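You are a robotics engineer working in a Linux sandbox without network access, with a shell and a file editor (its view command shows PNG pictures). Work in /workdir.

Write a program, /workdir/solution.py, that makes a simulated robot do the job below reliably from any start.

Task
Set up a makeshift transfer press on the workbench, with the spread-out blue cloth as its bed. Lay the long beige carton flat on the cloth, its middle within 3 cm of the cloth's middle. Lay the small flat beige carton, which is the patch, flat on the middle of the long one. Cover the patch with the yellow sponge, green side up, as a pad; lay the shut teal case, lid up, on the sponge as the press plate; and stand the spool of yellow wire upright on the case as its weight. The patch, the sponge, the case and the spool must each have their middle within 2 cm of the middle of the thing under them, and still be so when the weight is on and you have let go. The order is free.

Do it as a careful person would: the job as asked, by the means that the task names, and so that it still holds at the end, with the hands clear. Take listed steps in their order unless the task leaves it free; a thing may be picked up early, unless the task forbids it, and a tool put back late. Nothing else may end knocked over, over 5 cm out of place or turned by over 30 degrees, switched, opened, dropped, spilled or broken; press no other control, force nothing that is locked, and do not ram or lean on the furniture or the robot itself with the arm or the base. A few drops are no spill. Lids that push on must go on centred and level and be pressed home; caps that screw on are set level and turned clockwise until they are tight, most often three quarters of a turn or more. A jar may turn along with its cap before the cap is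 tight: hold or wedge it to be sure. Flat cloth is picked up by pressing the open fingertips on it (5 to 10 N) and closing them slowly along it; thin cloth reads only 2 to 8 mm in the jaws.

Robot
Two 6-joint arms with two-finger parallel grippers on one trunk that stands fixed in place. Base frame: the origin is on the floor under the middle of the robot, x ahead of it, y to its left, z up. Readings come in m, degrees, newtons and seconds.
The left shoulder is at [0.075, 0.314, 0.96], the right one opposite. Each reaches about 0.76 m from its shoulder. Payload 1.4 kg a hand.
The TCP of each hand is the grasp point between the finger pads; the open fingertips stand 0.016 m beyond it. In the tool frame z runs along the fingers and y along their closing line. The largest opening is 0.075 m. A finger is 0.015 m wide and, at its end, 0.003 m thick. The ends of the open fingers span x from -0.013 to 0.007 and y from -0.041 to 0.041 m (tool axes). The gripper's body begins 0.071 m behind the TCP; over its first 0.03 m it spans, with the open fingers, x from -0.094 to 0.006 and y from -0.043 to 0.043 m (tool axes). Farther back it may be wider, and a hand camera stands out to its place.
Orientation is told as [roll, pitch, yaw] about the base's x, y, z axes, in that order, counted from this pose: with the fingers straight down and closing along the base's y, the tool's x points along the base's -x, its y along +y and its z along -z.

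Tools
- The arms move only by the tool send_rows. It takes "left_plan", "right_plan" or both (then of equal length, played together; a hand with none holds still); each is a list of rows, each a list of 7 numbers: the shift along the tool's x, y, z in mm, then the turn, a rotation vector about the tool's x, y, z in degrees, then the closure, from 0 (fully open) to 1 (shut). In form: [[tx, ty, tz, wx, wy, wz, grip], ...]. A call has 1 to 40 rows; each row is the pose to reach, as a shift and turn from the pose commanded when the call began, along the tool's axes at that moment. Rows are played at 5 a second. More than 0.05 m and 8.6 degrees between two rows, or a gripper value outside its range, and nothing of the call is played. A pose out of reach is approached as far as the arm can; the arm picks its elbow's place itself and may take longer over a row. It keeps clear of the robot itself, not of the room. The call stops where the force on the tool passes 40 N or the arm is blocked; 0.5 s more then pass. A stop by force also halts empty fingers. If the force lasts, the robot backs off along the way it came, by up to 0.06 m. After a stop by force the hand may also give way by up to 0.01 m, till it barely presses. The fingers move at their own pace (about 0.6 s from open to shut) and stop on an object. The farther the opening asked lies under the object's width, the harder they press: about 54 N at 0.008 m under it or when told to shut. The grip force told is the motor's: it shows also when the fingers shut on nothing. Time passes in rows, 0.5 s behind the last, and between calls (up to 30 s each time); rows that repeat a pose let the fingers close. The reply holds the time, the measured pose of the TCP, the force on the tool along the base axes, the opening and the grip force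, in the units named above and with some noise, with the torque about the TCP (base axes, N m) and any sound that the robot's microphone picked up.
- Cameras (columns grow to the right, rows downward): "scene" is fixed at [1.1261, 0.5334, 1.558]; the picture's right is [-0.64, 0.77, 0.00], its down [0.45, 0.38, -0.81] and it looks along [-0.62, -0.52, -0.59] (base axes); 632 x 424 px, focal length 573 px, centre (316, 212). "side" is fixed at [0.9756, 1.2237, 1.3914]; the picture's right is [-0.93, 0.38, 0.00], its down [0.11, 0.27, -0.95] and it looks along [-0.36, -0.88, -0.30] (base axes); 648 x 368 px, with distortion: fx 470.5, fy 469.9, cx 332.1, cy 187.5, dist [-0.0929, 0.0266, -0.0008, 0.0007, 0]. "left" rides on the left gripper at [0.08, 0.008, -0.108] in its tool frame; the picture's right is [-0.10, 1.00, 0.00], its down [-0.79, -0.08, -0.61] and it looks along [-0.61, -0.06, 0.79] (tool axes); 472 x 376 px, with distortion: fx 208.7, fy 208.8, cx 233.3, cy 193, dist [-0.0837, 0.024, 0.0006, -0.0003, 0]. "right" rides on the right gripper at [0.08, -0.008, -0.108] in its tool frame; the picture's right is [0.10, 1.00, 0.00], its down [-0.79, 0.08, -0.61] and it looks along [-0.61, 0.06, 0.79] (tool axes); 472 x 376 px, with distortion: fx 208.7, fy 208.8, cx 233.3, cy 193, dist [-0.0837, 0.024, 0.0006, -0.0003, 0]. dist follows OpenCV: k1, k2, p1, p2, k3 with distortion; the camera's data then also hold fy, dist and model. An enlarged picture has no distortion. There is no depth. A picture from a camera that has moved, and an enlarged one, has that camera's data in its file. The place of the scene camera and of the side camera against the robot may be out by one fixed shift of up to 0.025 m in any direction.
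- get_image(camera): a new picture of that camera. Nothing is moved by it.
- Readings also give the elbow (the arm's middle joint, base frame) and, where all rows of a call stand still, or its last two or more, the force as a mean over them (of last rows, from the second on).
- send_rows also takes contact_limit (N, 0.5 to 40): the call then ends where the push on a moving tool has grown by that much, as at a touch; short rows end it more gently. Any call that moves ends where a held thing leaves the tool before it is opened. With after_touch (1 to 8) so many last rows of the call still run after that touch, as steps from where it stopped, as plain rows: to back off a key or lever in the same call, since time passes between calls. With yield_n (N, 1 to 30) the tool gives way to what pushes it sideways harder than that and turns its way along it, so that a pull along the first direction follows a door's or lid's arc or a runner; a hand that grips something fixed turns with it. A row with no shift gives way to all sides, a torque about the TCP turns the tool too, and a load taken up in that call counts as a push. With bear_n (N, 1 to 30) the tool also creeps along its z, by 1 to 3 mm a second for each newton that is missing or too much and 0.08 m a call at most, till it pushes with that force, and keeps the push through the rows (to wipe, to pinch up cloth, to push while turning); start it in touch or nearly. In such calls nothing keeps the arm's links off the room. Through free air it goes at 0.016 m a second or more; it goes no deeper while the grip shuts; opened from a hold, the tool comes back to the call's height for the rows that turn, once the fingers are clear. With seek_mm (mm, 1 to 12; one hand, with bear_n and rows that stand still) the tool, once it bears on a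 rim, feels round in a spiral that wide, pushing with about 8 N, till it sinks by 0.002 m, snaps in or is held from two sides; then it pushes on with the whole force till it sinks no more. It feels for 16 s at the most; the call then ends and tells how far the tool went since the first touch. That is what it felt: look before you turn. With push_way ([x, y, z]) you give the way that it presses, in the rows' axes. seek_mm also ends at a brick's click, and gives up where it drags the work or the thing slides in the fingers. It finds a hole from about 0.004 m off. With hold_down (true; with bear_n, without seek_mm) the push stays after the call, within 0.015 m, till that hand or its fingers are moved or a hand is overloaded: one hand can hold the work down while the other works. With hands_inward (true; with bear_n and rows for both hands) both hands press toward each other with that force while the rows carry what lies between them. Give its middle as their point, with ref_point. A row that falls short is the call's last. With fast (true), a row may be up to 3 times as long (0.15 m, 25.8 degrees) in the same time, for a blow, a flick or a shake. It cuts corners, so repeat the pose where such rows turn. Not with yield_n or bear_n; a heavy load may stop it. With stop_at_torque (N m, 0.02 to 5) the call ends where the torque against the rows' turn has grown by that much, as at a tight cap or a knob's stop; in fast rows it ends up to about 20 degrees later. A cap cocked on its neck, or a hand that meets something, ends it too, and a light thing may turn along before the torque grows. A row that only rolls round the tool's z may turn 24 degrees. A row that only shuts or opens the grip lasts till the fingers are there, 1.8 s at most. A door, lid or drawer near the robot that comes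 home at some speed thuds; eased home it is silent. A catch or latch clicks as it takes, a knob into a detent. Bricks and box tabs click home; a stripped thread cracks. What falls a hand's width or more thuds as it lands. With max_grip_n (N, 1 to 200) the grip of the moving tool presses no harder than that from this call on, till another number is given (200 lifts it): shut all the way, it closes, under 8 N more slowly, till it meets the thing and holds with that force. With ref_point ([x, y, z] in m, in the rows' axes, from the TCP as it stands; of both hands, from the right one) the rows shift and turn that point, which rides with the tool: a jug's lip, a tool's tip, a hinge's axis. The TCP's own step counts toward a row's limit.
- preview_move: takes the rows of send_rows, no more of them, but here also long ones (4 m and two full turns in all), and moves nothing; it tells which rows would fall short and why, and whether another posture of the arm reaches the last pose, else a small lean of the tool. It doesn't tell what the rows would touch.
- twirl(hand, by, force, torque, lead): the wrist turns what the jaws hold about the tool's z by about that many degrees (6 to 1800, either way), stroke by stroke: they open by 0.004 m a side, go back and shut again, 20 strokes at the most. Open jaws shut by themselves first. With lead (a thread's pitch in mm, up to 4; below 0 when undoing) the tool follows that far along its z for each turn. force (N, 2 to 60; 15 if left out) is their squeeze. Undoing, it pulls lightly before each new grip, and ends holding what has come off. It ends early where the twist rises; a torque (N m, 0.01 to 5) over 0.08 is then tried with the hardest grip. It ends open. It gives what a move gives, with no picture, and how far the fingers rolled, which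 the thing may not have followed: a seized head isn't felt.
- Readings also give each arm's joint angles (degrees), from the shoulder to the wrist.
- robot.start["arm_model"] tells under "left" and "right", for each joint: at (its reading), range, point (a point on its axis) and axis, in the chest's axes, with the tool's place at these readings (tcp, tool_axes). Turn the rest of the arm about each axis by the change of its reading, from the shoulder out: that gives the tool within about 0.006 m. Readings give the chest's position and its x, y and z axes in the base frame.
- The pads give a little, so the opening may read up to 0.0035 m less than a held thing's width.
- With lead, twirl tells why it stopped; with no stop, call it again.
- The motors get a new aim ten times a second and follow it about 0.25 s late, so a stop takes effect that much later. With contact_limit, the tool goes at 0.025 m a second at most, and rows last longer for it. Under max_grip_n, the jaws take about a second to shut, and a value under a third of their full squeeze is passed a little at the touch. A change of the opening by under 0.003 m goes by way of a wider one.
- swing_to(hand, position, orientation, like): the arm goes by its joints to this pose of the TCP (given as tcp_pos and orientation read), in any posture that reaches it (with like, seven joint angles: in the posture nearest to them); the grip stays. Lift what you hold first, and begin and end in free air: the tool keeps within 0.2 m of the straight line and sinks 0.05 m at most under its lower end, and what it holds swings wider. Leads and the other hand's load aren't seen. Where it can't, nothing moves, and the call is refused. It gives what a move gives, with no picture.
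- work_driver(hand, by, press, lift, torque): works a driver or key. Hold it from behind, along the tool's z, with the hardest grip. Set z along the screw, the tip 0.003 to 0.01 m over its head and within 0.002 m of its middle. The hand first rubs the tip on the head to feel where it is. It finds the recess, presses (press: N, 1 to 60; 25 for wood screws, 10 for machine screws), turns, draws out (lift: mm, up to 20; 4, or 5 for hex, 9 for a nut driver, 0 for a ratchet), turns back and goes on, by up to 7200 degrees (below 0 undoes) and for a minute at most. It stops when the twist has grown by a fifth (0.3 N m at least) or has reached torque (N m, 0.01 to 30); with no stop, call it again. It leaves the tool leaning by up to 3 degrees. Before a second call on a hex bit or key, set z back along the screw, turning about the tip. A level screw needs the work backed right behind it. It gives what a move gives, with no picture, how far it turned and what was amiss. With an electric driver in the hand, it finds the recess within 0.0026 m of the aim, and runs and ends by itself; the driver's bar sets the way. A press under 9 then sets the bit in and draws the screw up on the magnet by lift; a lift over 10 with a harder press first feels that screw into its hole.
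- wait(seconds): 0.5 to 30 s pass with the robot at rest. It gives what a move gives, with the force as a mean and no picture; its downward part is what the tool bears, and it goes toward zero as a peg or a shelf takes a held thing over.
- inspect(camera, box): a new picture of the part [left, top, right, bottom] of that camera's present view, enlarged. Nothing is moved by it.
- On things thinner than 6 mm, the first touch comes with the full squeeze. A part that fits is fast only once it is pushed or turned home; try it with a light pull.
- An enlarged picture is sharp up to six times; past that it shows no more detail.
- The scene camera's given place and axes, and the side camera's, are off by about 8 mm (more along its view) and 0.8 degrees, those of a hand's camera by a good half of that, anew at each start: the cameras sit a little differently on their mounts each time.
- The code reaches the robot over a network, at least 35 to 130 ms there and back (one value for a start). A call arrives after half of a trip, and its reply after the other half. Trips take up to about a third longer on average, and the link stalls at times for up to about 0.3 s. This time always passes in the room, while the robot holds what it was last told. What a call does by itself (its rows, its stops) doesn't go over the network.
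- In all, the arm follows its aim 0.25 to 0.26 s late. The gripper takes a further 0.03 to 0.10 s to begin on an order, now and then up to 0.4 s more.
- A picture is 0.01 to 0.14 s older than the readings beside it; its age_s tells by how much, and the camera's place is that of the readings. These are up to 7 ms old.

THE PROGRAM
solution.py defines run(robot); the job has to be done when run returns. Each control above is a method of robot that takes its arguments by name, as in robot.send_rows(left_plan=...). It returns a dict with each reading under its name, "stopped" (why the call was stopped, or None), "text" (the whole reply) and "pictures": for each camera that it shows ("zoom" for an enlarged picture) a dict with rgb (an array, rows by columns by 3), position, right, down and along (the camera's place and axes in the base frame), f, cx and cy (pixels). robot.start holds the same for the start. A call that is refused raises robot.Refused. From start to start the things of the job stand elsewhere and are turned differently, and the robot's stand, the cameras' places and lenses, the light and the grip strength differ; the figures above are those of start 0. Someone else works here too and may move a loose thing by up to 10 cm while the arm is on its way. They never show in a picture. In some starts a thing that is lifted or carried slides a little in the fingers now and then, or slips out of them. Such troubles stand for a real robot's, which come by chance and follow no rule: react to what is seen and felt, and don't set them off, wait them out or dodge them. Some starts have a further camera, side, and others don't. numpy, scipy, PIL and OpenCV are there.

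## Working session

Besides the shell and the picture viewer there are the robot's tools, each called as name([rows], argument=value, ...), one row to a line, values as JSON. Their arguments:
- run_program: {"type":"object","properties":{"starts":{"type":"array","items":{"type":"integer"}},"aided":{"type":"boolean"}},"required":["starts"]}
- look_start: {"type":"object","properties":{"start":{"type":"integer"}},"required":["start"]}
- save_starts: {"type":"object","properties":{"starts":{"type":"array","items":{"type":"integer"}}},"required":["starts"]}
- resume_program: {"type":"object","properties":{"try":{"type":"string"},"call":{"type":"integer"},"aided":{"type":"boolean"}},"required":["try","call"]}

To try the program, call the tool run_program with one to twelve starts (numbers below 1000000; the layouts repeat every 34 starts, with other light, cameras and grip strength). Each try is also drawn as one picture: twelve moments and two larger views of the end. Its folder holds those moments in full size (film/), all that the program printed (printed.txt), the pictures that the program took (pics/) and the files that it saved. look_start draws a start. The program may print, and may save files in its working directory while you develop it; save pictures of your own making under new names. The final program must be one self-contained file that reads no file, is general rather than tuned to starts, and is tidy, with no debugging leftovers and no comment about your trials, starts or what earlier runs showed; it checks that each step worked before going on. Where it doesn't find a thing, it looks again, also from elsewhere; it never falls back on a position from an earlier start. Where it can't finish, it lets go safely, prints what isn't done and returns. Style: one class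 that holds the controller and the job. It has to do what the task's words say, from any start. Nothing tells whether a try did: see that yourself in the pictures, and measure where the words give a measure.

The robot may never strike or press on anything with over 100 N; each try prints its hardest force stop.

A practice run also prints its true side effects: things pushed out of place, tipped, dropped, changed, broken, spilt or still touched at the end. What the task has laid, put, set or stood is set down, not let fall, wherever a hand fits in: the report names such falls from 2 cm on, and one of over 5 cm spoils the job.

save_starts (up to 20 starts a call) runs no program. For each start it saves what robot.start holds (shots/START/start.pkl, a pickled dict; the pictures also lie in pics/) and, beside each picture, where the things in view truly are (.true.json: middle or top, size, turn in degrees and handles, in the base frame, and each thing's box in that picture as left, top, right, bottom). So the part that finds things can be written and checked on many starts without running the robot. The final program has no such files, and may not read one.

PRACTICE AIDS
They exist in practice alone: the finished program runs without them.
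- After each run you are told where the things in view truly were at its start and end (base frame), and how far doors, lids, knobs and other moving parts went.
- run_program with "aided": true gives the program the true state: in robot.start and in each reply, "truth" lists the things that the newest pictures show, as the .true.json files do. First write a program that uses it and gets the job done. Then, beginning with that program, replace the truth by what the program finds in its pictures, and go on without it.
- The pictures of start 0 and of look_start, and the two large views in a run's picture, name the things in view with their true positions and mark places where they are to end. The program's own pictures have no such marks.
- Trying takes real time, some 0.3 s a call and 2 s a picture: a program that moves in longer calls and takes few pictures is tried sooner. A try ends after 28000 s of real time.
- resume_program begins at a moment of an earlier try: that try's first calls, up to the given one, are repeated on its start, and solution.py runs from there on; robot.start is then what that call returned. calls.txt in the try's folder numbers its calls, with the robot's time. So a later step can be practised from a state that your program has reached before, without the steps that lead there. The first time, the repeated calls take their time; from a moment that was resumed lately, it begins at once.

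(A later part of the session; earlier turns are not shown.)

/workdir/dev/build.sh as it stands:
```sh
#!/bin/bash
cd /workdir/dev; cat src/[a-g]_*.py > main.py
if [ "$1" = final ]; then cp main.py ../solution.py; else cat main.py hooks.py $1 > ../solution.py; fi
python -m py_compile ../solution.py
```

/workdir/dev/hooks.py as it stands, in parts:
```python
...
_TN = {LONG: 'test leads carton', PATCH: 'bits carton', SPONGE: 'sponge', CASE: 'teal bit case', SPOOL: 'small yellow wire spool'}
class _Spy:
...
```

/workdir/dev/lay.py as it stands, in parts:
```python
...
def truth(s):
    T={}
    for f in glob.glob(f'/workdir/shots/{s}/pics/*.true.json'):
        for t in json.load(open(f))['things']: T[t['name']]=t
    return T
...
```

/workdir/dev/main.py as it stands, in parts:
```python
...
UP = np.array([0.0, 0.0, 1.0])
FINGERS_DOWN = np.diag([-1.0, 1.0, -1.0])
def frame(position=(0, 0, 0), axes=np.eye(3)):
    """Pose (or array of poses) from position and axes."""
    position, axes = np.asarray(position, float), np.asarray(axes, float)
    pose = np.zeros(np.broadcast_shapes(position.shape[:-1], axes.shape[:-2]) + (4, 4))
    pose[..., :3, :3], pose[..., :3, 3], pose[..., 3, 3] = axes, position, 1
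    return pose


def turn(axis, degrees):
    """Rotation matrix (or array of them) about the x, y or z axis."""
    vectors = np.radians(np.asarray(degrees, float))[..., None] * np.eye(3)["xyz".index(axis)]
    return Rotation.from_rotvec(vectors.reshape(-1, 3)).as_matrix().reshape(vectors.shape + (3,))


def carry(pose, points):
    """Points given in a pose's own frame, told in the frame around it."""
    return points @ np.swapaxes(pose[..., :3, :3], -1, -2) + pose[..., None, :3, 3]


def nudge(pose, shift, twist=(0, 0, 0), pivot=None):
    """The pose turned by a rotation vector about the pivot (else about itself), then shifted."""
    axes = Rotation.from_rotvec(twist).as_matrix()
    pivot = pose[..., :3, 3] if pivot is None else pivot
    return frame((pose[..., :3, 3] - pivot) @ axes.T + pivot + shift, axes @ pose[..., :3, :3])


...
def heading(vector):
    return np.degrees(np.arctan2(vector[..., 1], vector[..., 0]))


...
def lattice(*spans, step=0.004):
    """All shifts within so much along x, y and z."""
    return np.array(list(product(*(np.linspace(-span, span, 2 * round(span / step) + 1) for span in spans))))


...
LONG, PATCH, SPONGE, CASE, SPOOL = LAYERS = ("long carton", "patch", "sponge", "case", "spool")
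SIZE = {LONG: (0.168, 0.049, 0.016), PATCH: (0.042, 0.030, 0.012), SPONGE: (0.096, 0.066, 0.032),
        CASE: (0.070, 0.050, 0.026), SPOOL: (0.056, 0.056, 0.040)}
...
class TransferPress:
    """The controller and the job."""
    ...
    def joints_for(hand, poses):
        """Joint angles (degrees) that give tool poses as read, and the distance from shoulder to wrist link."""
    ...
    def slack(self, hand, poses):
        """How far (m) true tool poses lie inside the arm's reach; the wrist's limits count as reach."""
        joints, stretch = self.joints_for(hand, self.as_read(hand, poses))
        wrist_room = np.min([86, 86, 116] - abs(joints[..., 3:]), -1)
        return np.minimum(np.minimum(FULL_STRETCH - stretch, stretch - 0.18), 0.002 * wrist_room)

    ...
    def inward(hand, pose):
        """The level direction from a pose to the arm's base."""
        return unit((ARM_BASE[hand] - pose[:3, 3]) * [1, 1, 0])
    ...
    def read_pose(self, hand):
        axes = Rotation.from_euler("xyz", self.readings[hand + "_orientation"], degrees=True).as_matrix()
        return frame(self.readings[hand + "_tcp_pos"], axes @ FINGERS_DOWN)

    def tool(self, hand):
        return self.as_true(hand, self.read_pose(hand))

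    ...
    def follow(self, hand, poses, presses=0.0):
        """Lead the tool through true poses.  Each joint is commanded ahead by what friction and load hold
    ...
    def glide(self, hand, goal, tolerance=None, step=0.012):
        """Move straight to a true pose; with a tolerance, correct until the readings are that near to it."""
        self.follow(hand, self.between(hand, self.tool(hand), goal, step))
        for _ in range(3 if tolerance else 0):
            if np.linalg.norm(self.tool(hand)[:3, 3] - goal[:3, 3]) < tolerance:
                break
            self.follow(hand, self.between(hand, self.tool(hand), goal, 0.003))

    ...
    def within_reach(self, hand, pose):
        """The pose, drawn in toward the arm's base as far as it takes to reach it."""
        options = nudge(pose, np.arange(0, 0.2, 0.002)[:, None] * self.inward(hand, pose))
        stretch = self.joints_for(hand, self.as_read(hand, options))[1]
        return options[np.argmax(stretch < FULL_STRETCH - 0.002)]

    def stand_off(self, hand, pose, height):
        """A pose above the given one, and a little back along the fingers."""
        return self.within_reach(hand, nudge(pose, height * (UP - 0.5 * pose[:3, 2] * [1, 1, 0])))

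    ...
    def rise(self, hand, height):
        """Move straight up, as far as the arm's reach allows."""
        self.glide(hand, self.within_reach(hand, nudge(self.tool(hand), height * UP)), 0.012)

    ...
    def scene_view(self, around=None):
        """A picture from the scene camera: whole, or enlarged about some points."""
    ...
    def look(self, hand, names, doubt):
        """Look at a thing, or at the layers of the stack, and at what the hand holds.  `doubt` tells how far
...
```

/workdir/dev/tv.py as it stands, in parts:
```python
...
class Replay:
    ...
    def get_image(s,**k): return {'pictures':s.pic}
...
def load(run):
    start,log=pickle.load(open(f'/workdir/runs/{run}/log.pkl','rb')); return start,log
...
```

resume_program(try="018_start44", call=39, aided=true)

```text
start 44: the program ran to its end; ended at 80 s after 16 calls; force stops 0; side effects: case d2 goods is still touched; picture: runs/022_start44/film.png
truly, at the start (base frame, m): test leads carton middle [0.825, 0.184, 0.908], turned 90.0 degrees; microfibre cloth middle [0.574, -0.069, 0.903], its own corners [[0.754, -0.224, 0.903], [0.727, 0.099, 0.904], [0.405, 0.079, 0.903], [0.431, -0.243, 0.905]], 100% lying open; bits carton middle [0.683, 0.195, 0.906], turned 78.0 degrees; sponge middle [0.515, -0.321, 0.916]; teal bit case middle [0.576, 0.155, 0.908], turned 90.0 degrees; small yellow wire spool middle [0.82, -0.225, 0.92], turned -174.0 degrees; bit case lid middle [0.576, 0.155, 0.921], turned 90.0 degrees
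truly, at the end (base frame, m): test leads carton middle [0.804, 0.173, 0.908], turned 92.0 degrees; microfibre cloth middle [0.574, -0.069, 0.903], its own corners [[0.754, -0.224, 0.903], [0.727, 0.099, 0.904], [0.405, 0.079, 0.903], [0.431, -0.243, 0.905]], 100% lying open; bits carton middle [0.683, 0.195, 0.906], turned 78.0 degrees; sponge middle [0.515, -0.321, 0.916]; teal bit case middle [0.576, 0.155, 0.908], turned 90.0 degrees; small yellow wire spool middle [0.82, -0.225, 0.92], turned -174.0 degrees; bit case lid middle [0.576, 0.155, 0.921], turned 90.0 degrees; right steel bench drawer middle [0.821, 0.016, 0.778], slid to 0.0 (shut 0.0, open 0.415); pliers middle [1.032, 0.014, 0.908], turned 120.0 degrees
truly, parts that move: right steel bench drawer slides from 0 (shut) to 415 (open) mm: 0 at the start, 0 to 0 on the way, 0 at the end
[-0.1 -0.   0. ] [-12.7  60.6  46.8  14.7   1.4  61.1] [817.1 192.  900. ]
above [0.825, 0.184, 0.908] tip [759.6 188.4 923.5] aim-read [ 1.  -0.4 -6.6] [-10.9, 2.8, -0.9]
press [0.825, 0.184, 0.908] tip [760.8 187.9 917.9] aim-read [-14.1   1.9 -44.4] [-3.1, 1.1, 3.0]
0 [0.824, 0.184, 0.908] tip [754.5 185.5 917.4] aim-read [-26.3   0.7 -61.2] [11.9, -1.2, 3.8]
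1 [0.82, 0.183, 0.908] tip [749.3 183.8 916.3] aim-read [-34.9  -4.6 -75. ] [9.1, 0.0, 5.0]
2 [0.811, 0.178, 0.908] tip [739.9 177.  915.1] aim-read [-37.7  -8.6 -79.5] [6.4, -0.4, 5.6]
3 [0.804, 0.173, 0.908] tip [731.9 170.1 915.3] aim-read [-39.  -11.3 -79.7] [6.2, 0.7, 5.3]
```

```bash
cd /workdir/dev; cat > x7.py <<'E'

RUN, CALL, NAME, H, PRESS = '018_start44', 39, LONG, 'left', 2.2
def run(robot):
    start, log = pickle.load(open(f'/workdir/runs/{RUN}/log.pkl', 'rb'))
    st = [e for e in log if e[1] == CALL][0][-1]
    spy = _Spy(robot); spy.start = start
    p = TransferPress(spy); p.__dict__.update(st); h = H; ims = []
    def tell(tag):
        tip = carry(p.tool(h), np.array([[0.002, 0, .016]]))
        v = p.scene_view(tip + lattice(.02, .02, 0)); ims.append(cv2.resize(v.rgb.astype(np.uint8), (474, 318)))
        print(tag, spy.truth[_TN[NAME]]['centre'], 'tip', tip[0] * 1000, 'dq', (p.joints_for(h, p.aims[h])[0] - p.joints_for(h, p.read_pose(h))[0]), p.readings[h + '_contact_force'])
    p.readings = spy.wait(seconds=0.5)
    plan = p.plan(NAME, None, [h], True, p.tool(h)); print(plan.stroke * 1000)
    p.glide(h, p.within_reach(h, nudge(plan.pose, 0.003 * UP)), 0.0025, step=0.006); tell('above')
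    rows = np.arange(29)
    shares, presses = np.interp(rows, (4, 24), (0, 1)), np.interp(rows, (0, 4, 24, 28), (0, 1, 1, 0))
    send = p.send
    def chunks(hand, poses):
        for a, b in ((0, 5), (5, 8), (8, 11), (11, 14), (14, 18)): send(hand, poses[a:b]); tell(b)
    p.send = chunks
    p.follow(h, nudge(plan.pose, shares[:, None] * plan.stroke), PRESS * presses)
    cv2.imwrite('sheet.png', np.vstack([np.hstack(ims[:3]), np.hstack(ims[3:6])])[..., ::-1])
E
./build.sh x7.py
```

```text
(no output)
```

resume_program(try="018_start44", call=39, aided=true)

```text
start 44: the program ran to its end; ended at 81 s after 16 calls; force stops 0; side effects: none; picture: runs/023_start44/film.png
truly, at the start (base frame, m): test leads carton middle [0.825, 0.184, 0.908], turned 90.0 degrees; microfibre cloth middle [0.574, -0.069, 0.903], its own corners [[0.754, -0.224, 0.903], [0.727, 0.099, 0.904], [0.405, 0.079, 0.903], [0.431, -0.243, 0.905]], 100% lying open; bits carton middle [0.683, 0.195, 0.906], turned 78.0 degrees; sponge middle [0.515, -0.321, 0.916]; teal bit case middle [0.576, 0.155, 0.908], turned 90.0 degrees; small yellow wire spool middle [0.82, -0.225, 0.92], turned -174.0 degrees; bit case lid middle [0.576, 0.155, 0.921], turned 90.0 degrees
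truly, at the end (base frame, m): test leads carton middle [0.822, 0.183, 0.908], turned 90.0 degrees; microfibre cloth middle [0.574, -0.069, 0.903], its own corners [[0.754, -0.224, 0.903], [0.727, 0.099, 0.904], [0.405, 0.079, 0.903], [0.431, -0.243, 0.905]], 100% lying open; bits carton middle [0.683, 0.195, 0.906], turned 78.0 degrees; sponge middle [0.515, -0.321, 0.916]; teal bit case middle [0.576, 0.155, 0.908], turned 90.0 degrees; small yellow wire spool middle [0.82, -0.225, 0.92], turned -174.0 degrees; bit case lid middle [0.576, 0.155, 0.921], turned 90.0 degrees; right steel bench drawer middle [0.821, 0.016, 0.778], slid to 0.0 (shut 0.0, open 0.415); pliers middle [1.032, 0.014, 0.908], turned 120.0 degrees
truly, parts that move: right steel bench drawer slides from 0 (shut) to 415 (open) mm: 0 at the start, 0 to 0 on the way, 0 at the end
[-70. -40.   0.]
above [0.825, 0.184, 0.908] tip [759.3 188.7 920.9] dq [-0.  -0.3 -0.1  1.  -0.5 -0. ] [-3.8, 1.1, -1.0]
5 [0.825, 0.184, 0.908] tip [759.  188.2 919.8] dq [-0.1  0.8  0.9  3.1 -0.5 -0.5] [8.9, -2.0, 3.3]
8 [0.824, 0.184, 0.908] tip [750.1 185.2 919.6] dq [-0.4  0.2  1.3  3.  -0.1 -0.6] [9.6, -1.4, 2.1]
11 [0.823, 0.184, 0.908] tip [740.3 181.  919.4] dq [-0.6  0.   1.8  2.6 -0.2 -0.7] [11.9, -2.7, 2.8]
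14 [0.822, 0.183, 0.908] tip [729.6 175.2 919. ] dq [-0.5  0.   1.8  2.4 -0.3 -0.8] [7.6, -1.6, 1.5]
18 [0.822, 0.183, 0.908] tip [710.4 166.3 903. ] dq [-0.5 -0.6  1.2  1.3 -0.  -0.3] [6.9, -0.7, 0.6]
```

View /workdir/runs/023_start44/sheet.png

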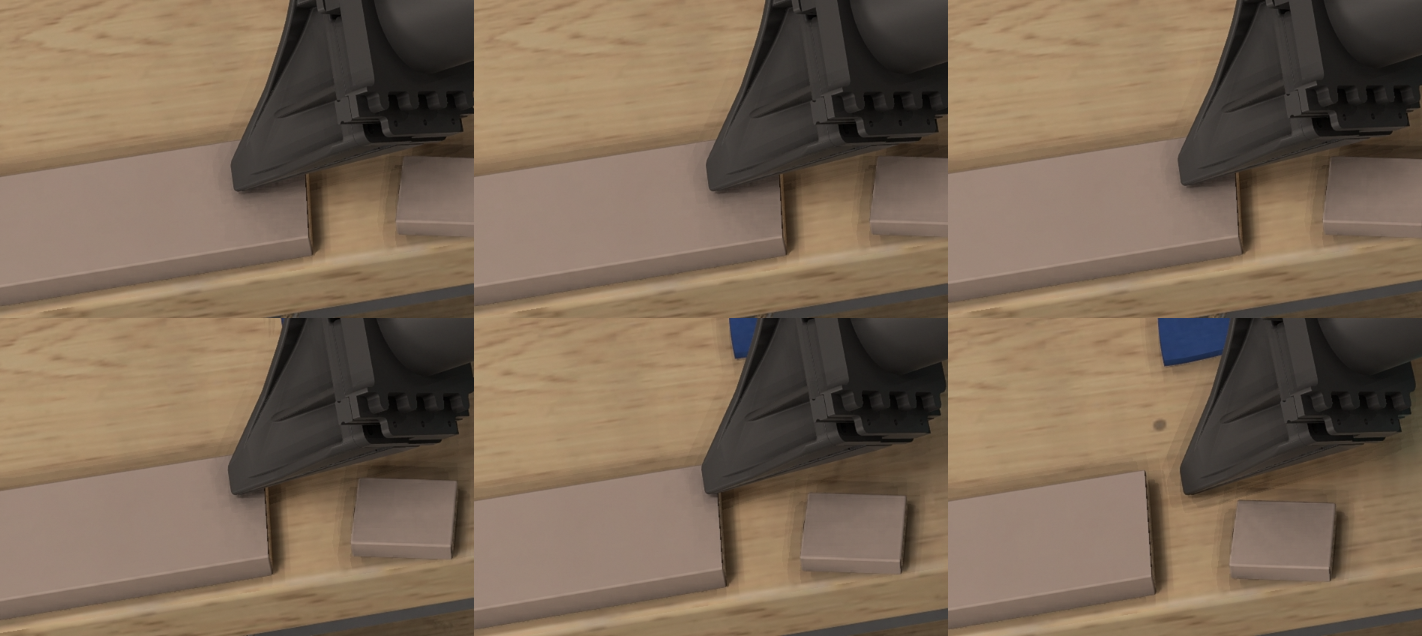

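```bash
cd /workdir/dev; cat > x7.py <<'E'

RUN, CALL, NAME, H = '018_start44', 39, LONG, 'left'
TRIALS = [(58, 62, 4), (58, 62, 7), (58, -62, 4), (66, 78, 4), (66, -78, 4), (52, 30, 4), (52, 0, 4), (52, 0, 2.2)]
def run(robot):
    start, log = pickle.load(open(f'/workdir/runs/{RUN}/log.pkl', 'rb'))
    st = [e for e in log if e[1] == CALL][0][-1]
    spy = _Spy(robot); spy.start = start
    p = TransferPress(spy); p.__dict__.update(st); h = H
    def true():
        spy.get_image(camera='scene'); return np.array(spy.truth[_TN[NAME]]['centre'])
    p.readings = spy.wait(seconds=0.5)
    for tilt, roll, press in TRIALS:
        place = p.places[NAME]; inw = p.inward(h, place)
        spot = place[:3, 3] + SIZE[NAME][2] * UP + (np.array([-.055, 0, 0]) if NAME == LONG else 0.008 * inw)
        axes = turn('z', heading(-inw)) @ turn('y', -tilt) @ FINGERS_DOWN @ turn('z', roll)
        tips = np.array(list(product((-0.002, 0.006), (-0.003, 0.003), [0.016]))) @ axes.T
        pose = frame(spot - tips[tips[:, 2].argmin()], axes)
        p.glide(h, p.stand_off(h, pose, 0.03), 0.004); p.look(h, [NAME], 0.012); t0 = true()
        p.glide(h, nudge(pose, 0.003 * UP), 0.0025, step=0.006); a = p.tool(h)[:3, 3]
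        rows = np.arange(19); shares, presses = np.interp(rows, (5, 14), (0, 1)), np.interp(rows, (0, 4, 15, 18), (0, 1, 1, 0))
        p.follow(h, nudge(pose, shares[:, None] * 0.016 * np.array([-.8, -.6, 0])), press * presses); b = p.tool(h)[:3, 3]
        p.rise(h, 0.03); d = true() - t0; p.places[NAME] = nudge(place, d)
        print(tilt, roll, press, f'slack {p.slack(h, pose)*1000:.0f} tool', (b - a) * 1000, 'thing', d * 1000)
E
./build.sh x7.py
```

```text
(no output)
```

resume_program(try="018_start44", call=39, aided=true)

```text
start 44: the program crashed; ended at 105 s after 23 calls; force stops 1, the hardest at 40 N; side effects: none; picture: runs/024_start44/film.png
truly, at the start (base frame, m): test leads carton middle [0.825, 0.184, 0.908], turned 90.0 degrees; microfibre cloth middle [0.574, -0.069, 0.903], its own corners [[0.754, -0.224, 0.903], [0.727, 0.099, 0.904], [0.405, 0.079, 0.903], [0.431, -0.243, 0.905]], 100% lying open; bits carton middle [0.683, 0.195, 0.906], turned 78.0 degrees; sponge middle [0.515, -0.321, 0.916]; teal bit case middle [0.576, 0.155, 0.908], turned 90.0 degrees; small yellow wire spool middle [0.82, -0.225, 0.92], turned -174.0 degrees; bit case lid middle [0.576, 0.155, 0.921], turned 90.0 degrees
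truly, at the end (base frame, m): test leads carton middle [0.818, 0.184, 0.908], turned 90.0 degrees; microfibre cloth middle [0.574, -0.069, 0.903], its own corners [[0.754, -0.224, 0.903], [0.727, 0.099, 0.904], [0.405, 0.079, 0.903], [0.431, -0.243, 0.905]], 100% lying open; bits carton middle [0.683, 0.195, 0.906], turned 78.0 degrees; sponge middle [0.515, -0.321, 0.916]; teal bit case middle [0.577, 0.14, 0.908], turned 94.0 degrees; small yellow wire spool middle [0.82, -0.225, 0.92], turned -174.0 degrees; bit case lid middle [0.577, 0.14, 0.921], turned 94.0 degrees; right steel bench drawer middle [0.821, 0.016, 0.778], slid to 0.0 (shut 0.0, open 0.415); pliers middle [1.032, 0.014, 0.908], turned 120.0 degrees
truly, parts that move: right steel bench drawer slides from 0 (shut) to 415 (open) mm: 0 at the start, 0 to 0 on the way, 0 at the end
58 62 4 slack 18 tool [-9.3 -5.2 -0.3] thing [-2.  0.  0.]
58 62 7 slack 20 tool [-6.9 -5.4 -0.9] thing [-7.  0.  0.]
Traceback (most recent call last):
  File "solution.py", line 1353, in run
    p.glide(h, p.stand_off(h, pose, 0.03), 0.004); p.look(h, [NAME], 0.012); t0 = true()
    ~~~~~~~^^^^^^^^^^^^^^^^^^^^^^^^^^^^^^^^^^^^^^
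  File "solution.py", line 1305, in g
    try: r = f(p, *a, **k)
             ~^^^^^^^^^^^^
  File "solution.py", line 628, in glide
    self.follow(hand, self.between(hand, self.tool(hand), goal, step))
    ~~~~~~~~~~~^^^^^^^^^^^^^^^^^^^^^^^^^^^^^^^^^^^^^^^^^^^^^^^^^^^^^^^
  File "solution.py", line 611, in follow
    self.send(hand, np.array(commands))
    ~~~~~~~~~^^^^^^^^^^^^^^^^^^^^^^^^^^
  File "solution.py", line 591, in send
    raise Setback(f"the {hand} arm was stopped")
<run_path>.Setback: the left arm was stopped
```

```bash
cd /workdir/dev; ls; wc -l src/*; cat build.sh; cat ed.py
```

```text
base.py
build.sh
col.py
col2.py
e1.py
e2.py
e3.py
e4.py
e5.py
e6.py
ed.py
hooks.py
j6.py
jumps.py
kp.py
lay.py
m0.png
m10.png
m20.png
m30.png
main.py
mont.py
occ.py
offs.py
pnp1.py
redo.py
show.py
src
src_old1
summ.py
t1.py
t10.py
t11.py
t12.py
t2.py
t3.py
t4.py
t5.py
t6.py
t7.py
t8.py
t9.py
tint.py
top.py
tp.py
tv.py
v.png
v2.png
vb.sh
vis0.py
x1.py
x2.py
x3.py
x4.py
x5.py
x6.py
x7.py
   92 src/a_geom.py
  108 src/b_things.py
  152 src/c_vision.py
  195 src/d_plan.py
  166 src/e_move.py
  335 src/f_look.py
  226 src/g_job.py
 1274 total
#!/bin/bash
cd /workdir/dev; cat src/[a-g]_*.py > main.py
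if [ "$1" = final ]; then cp main.py ../solution.py; else cat main.py hooks.py $1 > ../solution.py; fi
python -m py_compile ../solution.py
def sub(f,a,b):
    f='/workdir/dev/'+f; s=open(f).read(); assert s.count(a)==1,(f,s.count(a),a); open(f,'w').write(s.replace(a,b))
def swap(f,name,new):
    """replace a method by new text"""
    import re
    f='/workdir/dev/'+f; s=open(f).read(); m=re.search(r'(    @staticmethod\n)?    def '+name+r'\(.*?(?=\n    @staticmethod|\n    def |\n    # ---|\n\ndef |\Z)',s,re.S); assert m,name
    open(f,'w').write(s[:m.start()]+new.strip('\n')+'\n'+s[m.end():])
A,B,C,D,E,F,G=['src/'+n+'.py' for n in 'a_geom b_things c_vision d_plan e_move f_look g_job'.split()]
```

```bash
cd /workdir/dev; cat src/a_geom.py src/b_things.py src/c_vision.py
```

```text
"""Stack a makeshift transfer press on the blue cloth: long carton, patch, sponge, case, spool.

The scene camera tells roughly where things lie.  Every grasp and every setting-down is then
steered by the camera on the hand, by fitting the things' known shapes to its pictures.
Poses are 4 x 4 matrices in metres; a thing's pose is that of the middle of its underside.
"""
from collections import Counter
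from contextlib import suppress
from itertools import product
from types import SimpleNamespace

import cv2
import numpy as np
from scipy.spatial import ConvexHull
from scipy.spatial.transform import Rotation

UP = np.array([0.0, 0.0, 1.0])
FINGERS_DOWN = np.diag([-1.0, 1.0, -1.0])


def frame(position=(0, 0, 0), axes=np.eye(3)):
    """Pose (or array of poses) from position and axes."""
    position, axes = np.asarray(position, float), np.asarray(axes, float)
    pose = np.zeros(np.broadcast_shapes(position.shape[:-1], axes.shape[:-2]) + (4, 4))
    pose[..., :3, :3], pose[..., :3, 3], pose[..., 3, 3] = axes, position, 1
    return pose


def turn(axis, degrees):
    """Rotation matrix (or array of them) about the x, y or z axis."""
    vectors = np.radians(np.asarray(degrees, float))[..., None] * np.eye(3)["xyz".index(axis)]
    return Rotation.from_rotvec(vectors.reshape(-1, 3)).as_matrix().reshape(vectors.shape + (3,))


def carry(pose, points):
    """Points given in a pose's own frame, told in the frame around it."""
    return points @ np.swapaxes(pose[..., :3, :3], -1, -2) + pose[..., None, :3, 3]


def nudge(pose, shift, twist=(0, 0, 0), pivot=None):
    """The pose turned by a rotation vector about the pivot (else about itself), then shifted."""
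    axes = Rotation.from_rotvec(twist).as_matrix()
    pivot = pose[..., :3, 3] if pivot is None else pivot
    return frame((pose[..., :3, 3] - pivot) @ axes.T + pivot + shift, axes @ pose[..., :3, :3])


def unit(vectors):
    return vectors / (np.linalg.norm(vectors, axis=-1, keepdims=True) + 1e-12)


def heading(vector):
    return np.degrees(np.arctan2(vector[..., 1], vector[..., 0]))


def wrap(degrees, period=360):
    return (degrees + period / 2) % period - period / 2


def ramp(value, zero, one):
    return np.clip((value - zero) / (one - zero), 0, 1)


def lattice(*spans, step=0.004):
    """All shifts within so much along x, y and z."""
    return np.array(list(product(*(np.linspace(-span, span, 2 * round(span / step) + 1) for span in spans))))


def slab(length, width, levels, corner=0.0):
    """Corner points of a block with rounded upright edges; each level is a height and an inset."""
    angles = np.radians(np.arange(7.5, 360, 15))
    circle = np.stack([np.cos(angles), np.sin(angles)], 1)
    core = np.sign(circle) * [length / 2 - corner, width / 2 - corner]
    return np.array([(x, y, height) for height, inset in levels
                     for x, y in np.unique(core + (corner - inset) * circle, axis=0)])


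def solid(points, colour=None):
    """A convex part: its bounding planes, and points along its edges with the faces that meet there."""
    hull = ConvexHull(points)
    samples = []
    for face, other in product(range(len(hull.simplices)), range(3)):
        beside = hull.neighbors[face, other]
        normals = hull.equations[[face, beside], :3]
        if face < beside and normals[0] @ normals[1] < 0.9999:
            start, end = points[np.delete(hull.simplices[face], other)]
            count = int(np.ceil(np.linalg.norm(end - start) / 0.004))
            samples += [(start + (end - start) * (k + 0.5) / count, unit(end - start), *normals)
                        for k in range(count)]
    spots, along, first, second = np.swapaxes(samples, 0, 1)
    return SimpleNamespace(colour=colour, corners=points, planes=np.unique(hull.equations.round(7), axis=0),
                           spots=spots, along=along, first=first, second=second)


BENCH = 0.900
CLOTH_TOP = BENCH + 0.006
WALL_GAP = 0.021  # between the bench's edge, as it shows, and the wall
LONG, PATCH, SPONGE, CASE, SPOOL = LAYERS = ("long carton", "patch", "sponge", "case", "spool")
SIZE = {LONG: (0.168, 0.049, 0.016), PATCH: (0.042, 0.030, 0.012), SPONGE: (0.096, 0.066, 0.032),
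        CASE: (0.070, 0.050, 0.026), SPOOL: (0.056, 0.056, 0.040)}
PARTS = {
    LONG: [solid(slab(0.168, 0.049, [(0, 0), (0.0158, 0.0003)]), "shaded beige"),
           solid(slab(0.168, 0.049, [(0.0157, 0), (0.016, 0)]), "beige")],
    PATCH: [solid(slab(0.042, 0.030, [(0, 0), (0.0118, 0.0003)]), "shaded beige"),
            solid(slab(0.042, 0.030, [(0.0117, 0), (0.012, 0)]), "beige")],
    SPONGE: [solid(slab(0.0958, 0.0654, [(0, 0.0023), (0.0023, 0), (0.029, 0)], 0.009), "yellow"),
             solid(slab(0.096, 0.0656, [(0.0258, 0), (0.030, 0), (0.032, 0.002)], 0.009), "green")],
    CASE: [solid(slab(0.070, 0.050, [(0, 0), (0.026, 0)]), "teal")],
    SPOOL: [solid(slab(0.051, 0.051, [(0.003, 0), (0.039, 0)], 0.0255), "yellow"),
            solid(slab(0.056, 0.056, [(0.038, 0), (0.040, 0)], 0.028), "white")],
}
# Ranges of log(red / green) and log(blue / green), counted from the colour of the bench's wood:
# (none below, full from, full up to, none above).
COLOURS = {
    "blue": ((-0.85, -0.65, -0.30, -0.15), (0.30, 0.50, 2.0, 3.0)),
    "teal": ((-5.0, -4.0, -0.70, -0.35), (0.00, 0.12, 0.55, 0.70)),
    "green": ((-1.10, -0.90, -0.36, -0.15), (-0.70, -0.50, 0.02, 0.14)),
    "yellow": ((-0.45, -0.25, 0.20, 0.32), (-5.0, -4.0, -0.40, -0.15)),
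    "beige": ((-0.14, -0.07, 0.10, 0.20), (0.03, 0.12, 0.24, 0.36)),
    "shaded beige": ((-0.32, -0.20, 0.08, 0.16), (-0.01, 0.07, 0.50, 0.62)),
    "wood": ((-0.15, -0.08, 0.12, 0.20), (-0.25, -0.15, 0.04, 0.11)),
    "white": ((-0.27, -0.19, -0.02, 0.06), (0.05, 0.14, 0.28, 0.38)),
}
CLOTH_TINT = np.array([-0.52, 0.75, -0.70])

# How each thing is taken: places along it, sides (0: across its width, 90: across its length), how far
# the jaws may be askew (degrees), heights of the fingertips over its underside, and the squeeze (N).
GRASPS = {
    LONG: ((0, -0.015, -0.03, -0.04, -0.05), (0,), (0, 5, 10), (0.003, 0.006), 30),
    PATCH: ((0, -0.006), (0, 90), (0, 8, 16, 24), (0.0025,), 15),
    SPONGE: ((0, -0.01, -0.02), (0,), (0, 4, 8), (0.008, 0.012), 7),
    CASE: ((0, -0.006, -0.012), (0,), (0, 5, 10), (0.004,), 25),
    SPOOL: ((0, -0.004), range(0, 180, 10), (0,), (0.012, 0.018), 35),
}
# A thing that cannot be taken where it lies is first slid under a fingertip: to within this radius of the
# arm's base, and off the wall.
EASY_REACH = {LONG: 0.69, PATCH: 0.64, SPONGE: 0.65, CASE: 0.65, SPOOL: 0.665}
SLIDING_PRESS = 2.2  # N

HANDS = ("left", "right")
ARM_BASE = {"left": np.array([0.06, 0.3, 0.96]), "right": np.array([0.06, -0.3, 0.96])}
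SHOULDER, UPPER_ARM, FOREARM, FOREARM_BEND, WRIST_LINK = 0.02, 0.264, 0.2523, 13.8, 0.074
WRIST = np.array([-0.044, 0, -0.1664])
FULL_STRETCH = 0.5155
JOINT_PLAY = np.array([0.2, 0.5, 0.45, 0.4, 0.3, 0.25])  # degrees by which friction keeps each joint behind
JOINT_STIFFNESS = np.array([80, 80, 80, 10, 10, 10])  # N m per radian
PAD = np.array([0.001, 0, 0.009])  # the part of the fingers that holds a flat thing
# Balls (x, y, z, radius) that fill the fingers, open and shut, and the rest of the hand with its camera.
OPEN_FINGERS, SHUT_FINGERS = (np.array([(x, side * (half_gap + y), z, radius) for side in (-1, 1) for x, y, z, radius in [
    (0.001, 0.0015, 0.011, 0.005), (-0.004, 0.0035, -0.004, 0.007), (-0.015, 0.0075, -0.03, 0.011),
    (-0.015, 0.0235, -0.058, 0.006), (-0.058, 0.0235, -0.058, 0.006)]]) for half_gap in (0.0375, 0))
HAND_BALLS = np.array([(x, side * y, z, radius) for side in (-1, 1) for x, y, z, radius in [
    (-0.004, 0.035, -0.081, 0.011), (-0.004, 0.012, -0.081, 0.011), (-0.082, 0.033, -0.085, 0.011),
    (-0.04, 0.048, -0.066, 0.007), (0.084, 0.008, -0.115, 0.015)]]
    + [(-0.044, 0, -0.12, 0.036), (*WRIST, 0.045), (-0.044, 0, -0.24, 0.047), (0.02, 0, -0.125, 0.008),
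       (0.05, 0, -0.12, 0.008)])

TIP = np.array([0.0063, 0.039, 0.016])  # the corner of an open fingertip that the hand's camera sees
# What the hand's camera sees of a finger whose pad lies at y = 0, and of the gripper's body.
FINGER_SHAPE = np.array([(0.008, -0.0005, 0.017), (-0.002, -0.0005, 0.017), (0.008, 0.005, 0.017),
                         (-0.002, 0.005, 0.017), (-0.012, -0.0005, -0.062), (-0.062, -0.0005, -0.062),
                         (-0.012, 0.040, -0.062), (-0.062, 0.040, -0.062)])
FINGERS = {side: solid(FINGER_SHAPE * [1, side, 1]) for side in (-1, 1)}
GRIPPER_BODY = solid(np.array(list(product((-0.095, 0.004), (-0.07, 0.07), (-0.11, -0.06)))))


class Setback(Exception):
    """A step did not go as planned; the job looks again and goes on from there."""


class Impasse(Exception):
    """The job cannot be finished."""


class TransferPress:
    """The controller and the job."""

    def __init__(self, robot):
        self.robot = robot
        self.readings = robot.start
        self.casts = {}  # per camera: its colour cast
        self.scene_pose = None  # the scene camera's pose, corrected by the sizes of the things
        self.mount_errors = {}  # per hand: by how much its camera really sits elsewhere
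        self.errors = {hand: (np.zeros(3), np.eye(3)) for hand in HANDS}  # true tool pose against the read one
        self.aims = {}  # per hand: the pose last commanded
        self.anchored = set()  # the hands whose error is known from a look
        self.drags = {hand: np.zeros(6) for hand in HANDS}  # per joint: the way its friction is wound up (-1 to 1)
        self.grips = {hand: 0.0 for hand in HANDS}
        self.held = {}  # per hand: the name of the thing in it, and its pose in the tool's frame
        self.places = {}  # per thing that is not in a hand: its pose
        self.pile = []  # the layers that lie on one another, from below
        self.misses = Counter()  # per thing: how often in a row a hand did not find it at its place
        self.placings = Counter()  # per thing: how often it has been put on the pile
        self.strokes = []  # the places from which things have been slid
        self.cloth = self.middle = None  # the cloth's outline and its middle
        self.bench = np.float32([(-9, -9), (9, -9), (9, 9), (-9, 9)])  # its outline
        self.wall = np.array([0, 0, 0, 1.0])  # its outward normal and its distance along that
        self.homes = {hand: heading(self.read_pose(hand)[:3, 3] - ARM_BASE[hand]) for hand in HANDS}
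        self.wholes = {camera: self.view_of(camera, picture) for camera, picture in robot.start["pictures"].items()}
        self.mounts = {hand: np.linalg.inv(self.read_pose(hand)) @ self.wholes[hand].pose for hand in HANDS}

    # ------------------------------------------------------------------ pictures

    def view_of(self, camera, picture):
        """An undistorted, white-balanced picture with the pose of its camera."""
        rgb, focal, centre = picture["rgb"], picture["f"], np.array([picture["cx"], picture["cy"]])
        if "dist" in picture:
            lens = np.array([[focal, 0, centre[0]], [0, picture["fy"], centre[1]], [0, 0, 1]])
            ideal = np.array([[focal, 0, centre[0]], [0, focal, centre[1]], [0, 0, 1]])
            rgb = cv2.undistort(rgb, lens, np.array(picture["dist"]), None, ideal)
        rgb = rgb.astype(np.float32)
        red, green, blue = cv2.split(np.log(cv2.GaussianBlur(rgb, (0, 0), 0.7) + 4))
        tint = cv2.merge([red - green, blue - green, green])
        cloth = (tint[..., 1] > 0.3) & (abs(tint[..., 0] + 0.425) < 0.225) & (green > 3.7)
        if camera not in self.casts and cloth.sum() > 1500:
            self.casts[camera] = np.median(tint[cloth], axis=0) - CLOTH_TINT
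        tint -= self.casts.get(camera, (0.22, -0.28, 5.1))
        likeness = {colour: np.minimum(np.interp(tint[..., 0], reds, (0, 1, 1, 0)),
                                       np.interp(tint[..., 1], blues, (0, 1, 1, 0))).astype(np.float32)
                    for colour, (reds, blues) in COLOURS.items()}
        likeness["beige"] *= ramp(tint[..., 2], -1.6, -0.9)
        likeness["shaded beige"] = np.maximum(likeness["shaded beige"], likeness["wood"] * ramp(tint[..., 2], -0.7, -1))
        likeness["shaded beige"] *= np.interp(tint[..., 2], (-2.3, -1.9, -0.7, -0.4), (0, 1, 1, 0.6))
        likeness["white"] *= ramp(tint[..., 2], -0.9, -0.5)
        axes = Rotation.from_matrix(np.array([picture["right"], picture["down"], picture["along"]]).T)
        return SimpleNamespace(rgb=rgb, tint=tint, likeness=likeness, focal=focal, centre=centre - 0.5,
                               pose=frame(picture["position"], axes.as_matrix()))

    @staticmethod
    def project(view, points):
        """Pixels and depths of points."""
        local = (points - view.pose[:3, 3]) @ view.pose[:3, :3]
        depth = np.maximum(local[..., 2], 1e-3)
        return view.centre + view.focal * local[..., :2] / depth[..., None], depth

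    @staticmethod
    def unproject(view, pixels, height):
        """Where the rays through the pixels meet a level plane; rays that miss it end far away."""
        rays = np.c_[(pixels - view.centre) / view.focal, np.ones(len(pixels))] @ view.pose[:3, :3].T
        return view.pose[:3, 3] + rays * (height - view.pose[2, 3]) / np.minimum(rays[:, 2:], -1e-3)

    @staticmethod
    def sample(image, pixels):
        """Values of an image between its pixels; zero outside it."""
        grid = np.clip(pixels, -9, 9999).astype(np.float32).reshape(len(pixels), -1, 2)
        return cv2.remap(image, grid, None, cv2.INTER_LINEAR).reshape(pixels.shape[:-1] + image.shape[2:])

    @staticmethod
    def hidden(eye, points, part, pose):
        """Which points a part hides from the eye."""
        inverse = np.linalg.inv(pose)
        eye, points = carry(inverse, eye[None])[0], carry(inverse, points)
        rate = (points - eye) @ part.planes[:, :3].T + 1e-12
        meet = -(part.planes[:, :3] @ eye + part.planes[:, 3]) / rate
        enter = np.where(rate < 0, meet, 0).max(1)
        return enter < np.minimum(np.where(rate > 0, meet, np.inf).min(1),
                                  1 - 0.0002 / np.linalg.norm(points - eye, axis=1))

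    def edges(self, view, name, pose, screens=()):
        """Stretches of outline of a thing's parts, as far as they are in sight: their points, their outward
        ways, the colour within, and the colour beyond if that belongs to the same thing."""
        eye, size = view.pose[:3, 3], np.array(view.rgb.shape[1::-1])
        for part, other in zip(PARTS[name], PARTS[name][::-1]):
            points, axes = carry(pose, part.spots), pose[:3, :3].T
            rays = unit(points - eye)
            pixels, depth = self.project(view, points)
            keep = np.sum(rays * (part.first @ axes), 1) * np.sum(rays * (part.second @ axes), 1) < 0
            keep &= (depth > 0.02) & np.all((pixels > 5) & (pixels < size - 6), 1)
            for screen, place in [*screens, (other, pose)]:
                if screen is not part:
                    keep[keep] = ~self.hidden(eye, points[keep], screen, place)
            outward = unit(np.cross(part.along @ axes, rays))
            outward *= np.where(np.sum(outward * ((part.first + part.second) @ axes), 1) < 0, -1, 1)[:, None]
            seam = self.hidden(eye, 2 * (points + 0.0005 * outward) - eye, other, pose)
            for chosen, beyond in ((keep & ~seam, None), (keep & seam, other.colour)):
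                if chosen.any():
                    yield SimpleNamespace(points=points[chosen], outward=outward[chosen],
                                          within=part.colour, beyond=beyond)

    def find_edges(self, view, edge, reach):
        """Search across an expected edge.  Gives per point its normal in the picture, the offset (pixels) of
        what was found, and its strength."""
        pixels, depth = self.project(view, edge.points)
        normal = unit(self.project(view, edge.points + 1e-4 * edge.outward)[0] - pixels)
        reach = np.clip(reach * view.focal / depth, 1.5, 24)[:, None]
        steps = np.arange(-np.ceil(reach.max()) - 4, np.ceil(reach.max()) + 5)
        grid = (pixels[:, None, None] + steps[:, None, None] * normal[:, None, None]
                + np.array([-1.2, 0, 1.2])[:, None] * (normal[:, None, None, ::-1] * [1, -1]))
        rgb, tint, within, beyond = (self.sample(image, grid).mean(2) for image in (
            view.rgb, view.tint, view.likeness[edge.within], view.likeness[edge.beyond or edge.within]))
        contrast = np.linalg.norm((tint[:, 2:] - tint[:, :-2]) * [1, 1, 0.5], axis=2)
        peak = (contrast[:, 3:-3] >= contrast[:, 2:-4]) & (contrast[:, 3:-3] >= contrast[:, 4:-2])
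        inner, outer = np.maximum(within[:, 1:-7], within[:, 2:-6]), np.minimum(beyond[:, 6:-2], beyond[:, 7:-1])
        fits = (0.15 + 0.85 * inner) * (outer if edge.beyond else 1 - 0.5 * outer)
        strength = peak * ramp(contrast[:, 3:-3], 0.02, 0.14) * fits * (abs(steps[4:-4]) <= reach + 0.5)
        best = np.argmax(strength * np.exp(-0.5 * (steps[4:-4] / reach) ** 2), 1)
        rows = np.arange(len(pixels))
        change = np.diff(rgb[rows[:, None], best[:, None] + np.arange(2, 7)], axis=1)
        weight = np.maximum(np.sum(change * change.sum(1, keepdims=True), 2), 0) + 1e-6
        offset = steps[4:-4][best] + weight @ [-1.5, -0.5, 0.5, 1.5] / weight.sum(1)
        return normal, offset, strength[rows, best]

    def fit(self, view, poses, spreads, camera_spread, pivot, screens=(), reach=0.006):
        """Move the things and the camera until the things' edges lie on the picture's.

        A spread tells how far a pose may be off: three shifts (m), then three turns (rad).  The
        camera turns about the pivot, and the view's pose is changed in place.  Gives the new
        poses, and the share of each thing's outline that was found.
        """
        names, start = list(poses), view.pose
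        prior = 1 / (np.concatenate([camera_spread, *(spreads[name] for name in names)]) + 1e-6) ** 2
        state, moved, found = np.zeros(len(prior)), dict(poses), {}
        for span in np.geomspace(reach, 0.001, 8):
            information, pull = np.diag(prior), -prior * state
            for k, name in enumerate(names, 1):
                others = [(part, moved[other]) for other in names if other != name for part in PARTS[other]]
                centre, hits = moved[name][:3, 3], []
                for edge in self.edges(view, name, moved[name], [*screens, *others]):
                    points = edge.points
                    normal, offset, strength = self.find_edges(view, edge, span)
                    pixels, depth = self.project(view, points)
                    slope = np.c_[normal, -np.sum(normal * (pixels - view.centre), 1) / view.focal]
                    slope = slope @ view.pose[:3, :3].T
                    pixel = depth / view.focal
                    miss, noise = offset * pixel, np.hypot(0.0004, 0.4 * pixel)
                    rates = np.zeros((len(points), len(state)))
                    rates[:, :6] = -np.c_[slope, np.cross(points - pivot - state[:3], slope)]
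                    rates[:, 6 * k:6 * k + 6] = np.c_[slope, np.cross(points - centre, slope)]
                    weight = 0.3 * strength / noise ** 2 / (1 + (miss / np.hypot(noise, span / 3)) ** 2)
                    information += rates.T @ (rates * weight[:, None])
                    pull += rates.T @ (weight * miss)
                    hit = ramp(strength, 0.1, 0.4) * (abs(miss) < 2.5 * noise)
                    hits += list(hit[hit > 0] if edge.beyond else hit)
                found[name] = np.sum(hits) / max(len(hits), 12)
            state += np.linalg.solve(information, pull)
            view.pose = nudge(start, state[:3], state[3:6], pivot)
            moved = {name: nudge(poses[name], state[6 * k:6 * k + 3], state[6 * k + 3:6 * k + 6])
                     for k, name in enumerate(names, 1)}
        return moved, found

    def match(self, view, poses, shifts, screens=()):
        """How well the things' colours fill their outlines, for each of many trial shifts (0 to 1)."""
        total, count = np.zeros(len(shifts)), 0
        for name, pose in poses.items():
            others = [(part, poses[other]) for other in poses if other != name for part in PARTS[other]]
            for edge in self.edges(view, name, pose, [*screens, *others]):
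                rim, step = edge.points[::2] + shifts[:, None], 0.003 * edge.outward[::2]
                image = cv2.merge([view.likeness[edge.within], view.tint[..., 2]])
                inner, outer = (self.sample(image, self.project(view, rim + side * step)[0]) for side in (-1, 1))
                contrast = np.maximum(1 - outer[..., 0], 0.8 * ramp(abs(inner - outer)[..., 1], 0.1, 0.5))
                total += np.sum(inner[..., 0] * (0.15 + 0.85 * contrast), 1)
                count += len(step)
        return total / max(count, 12)
```

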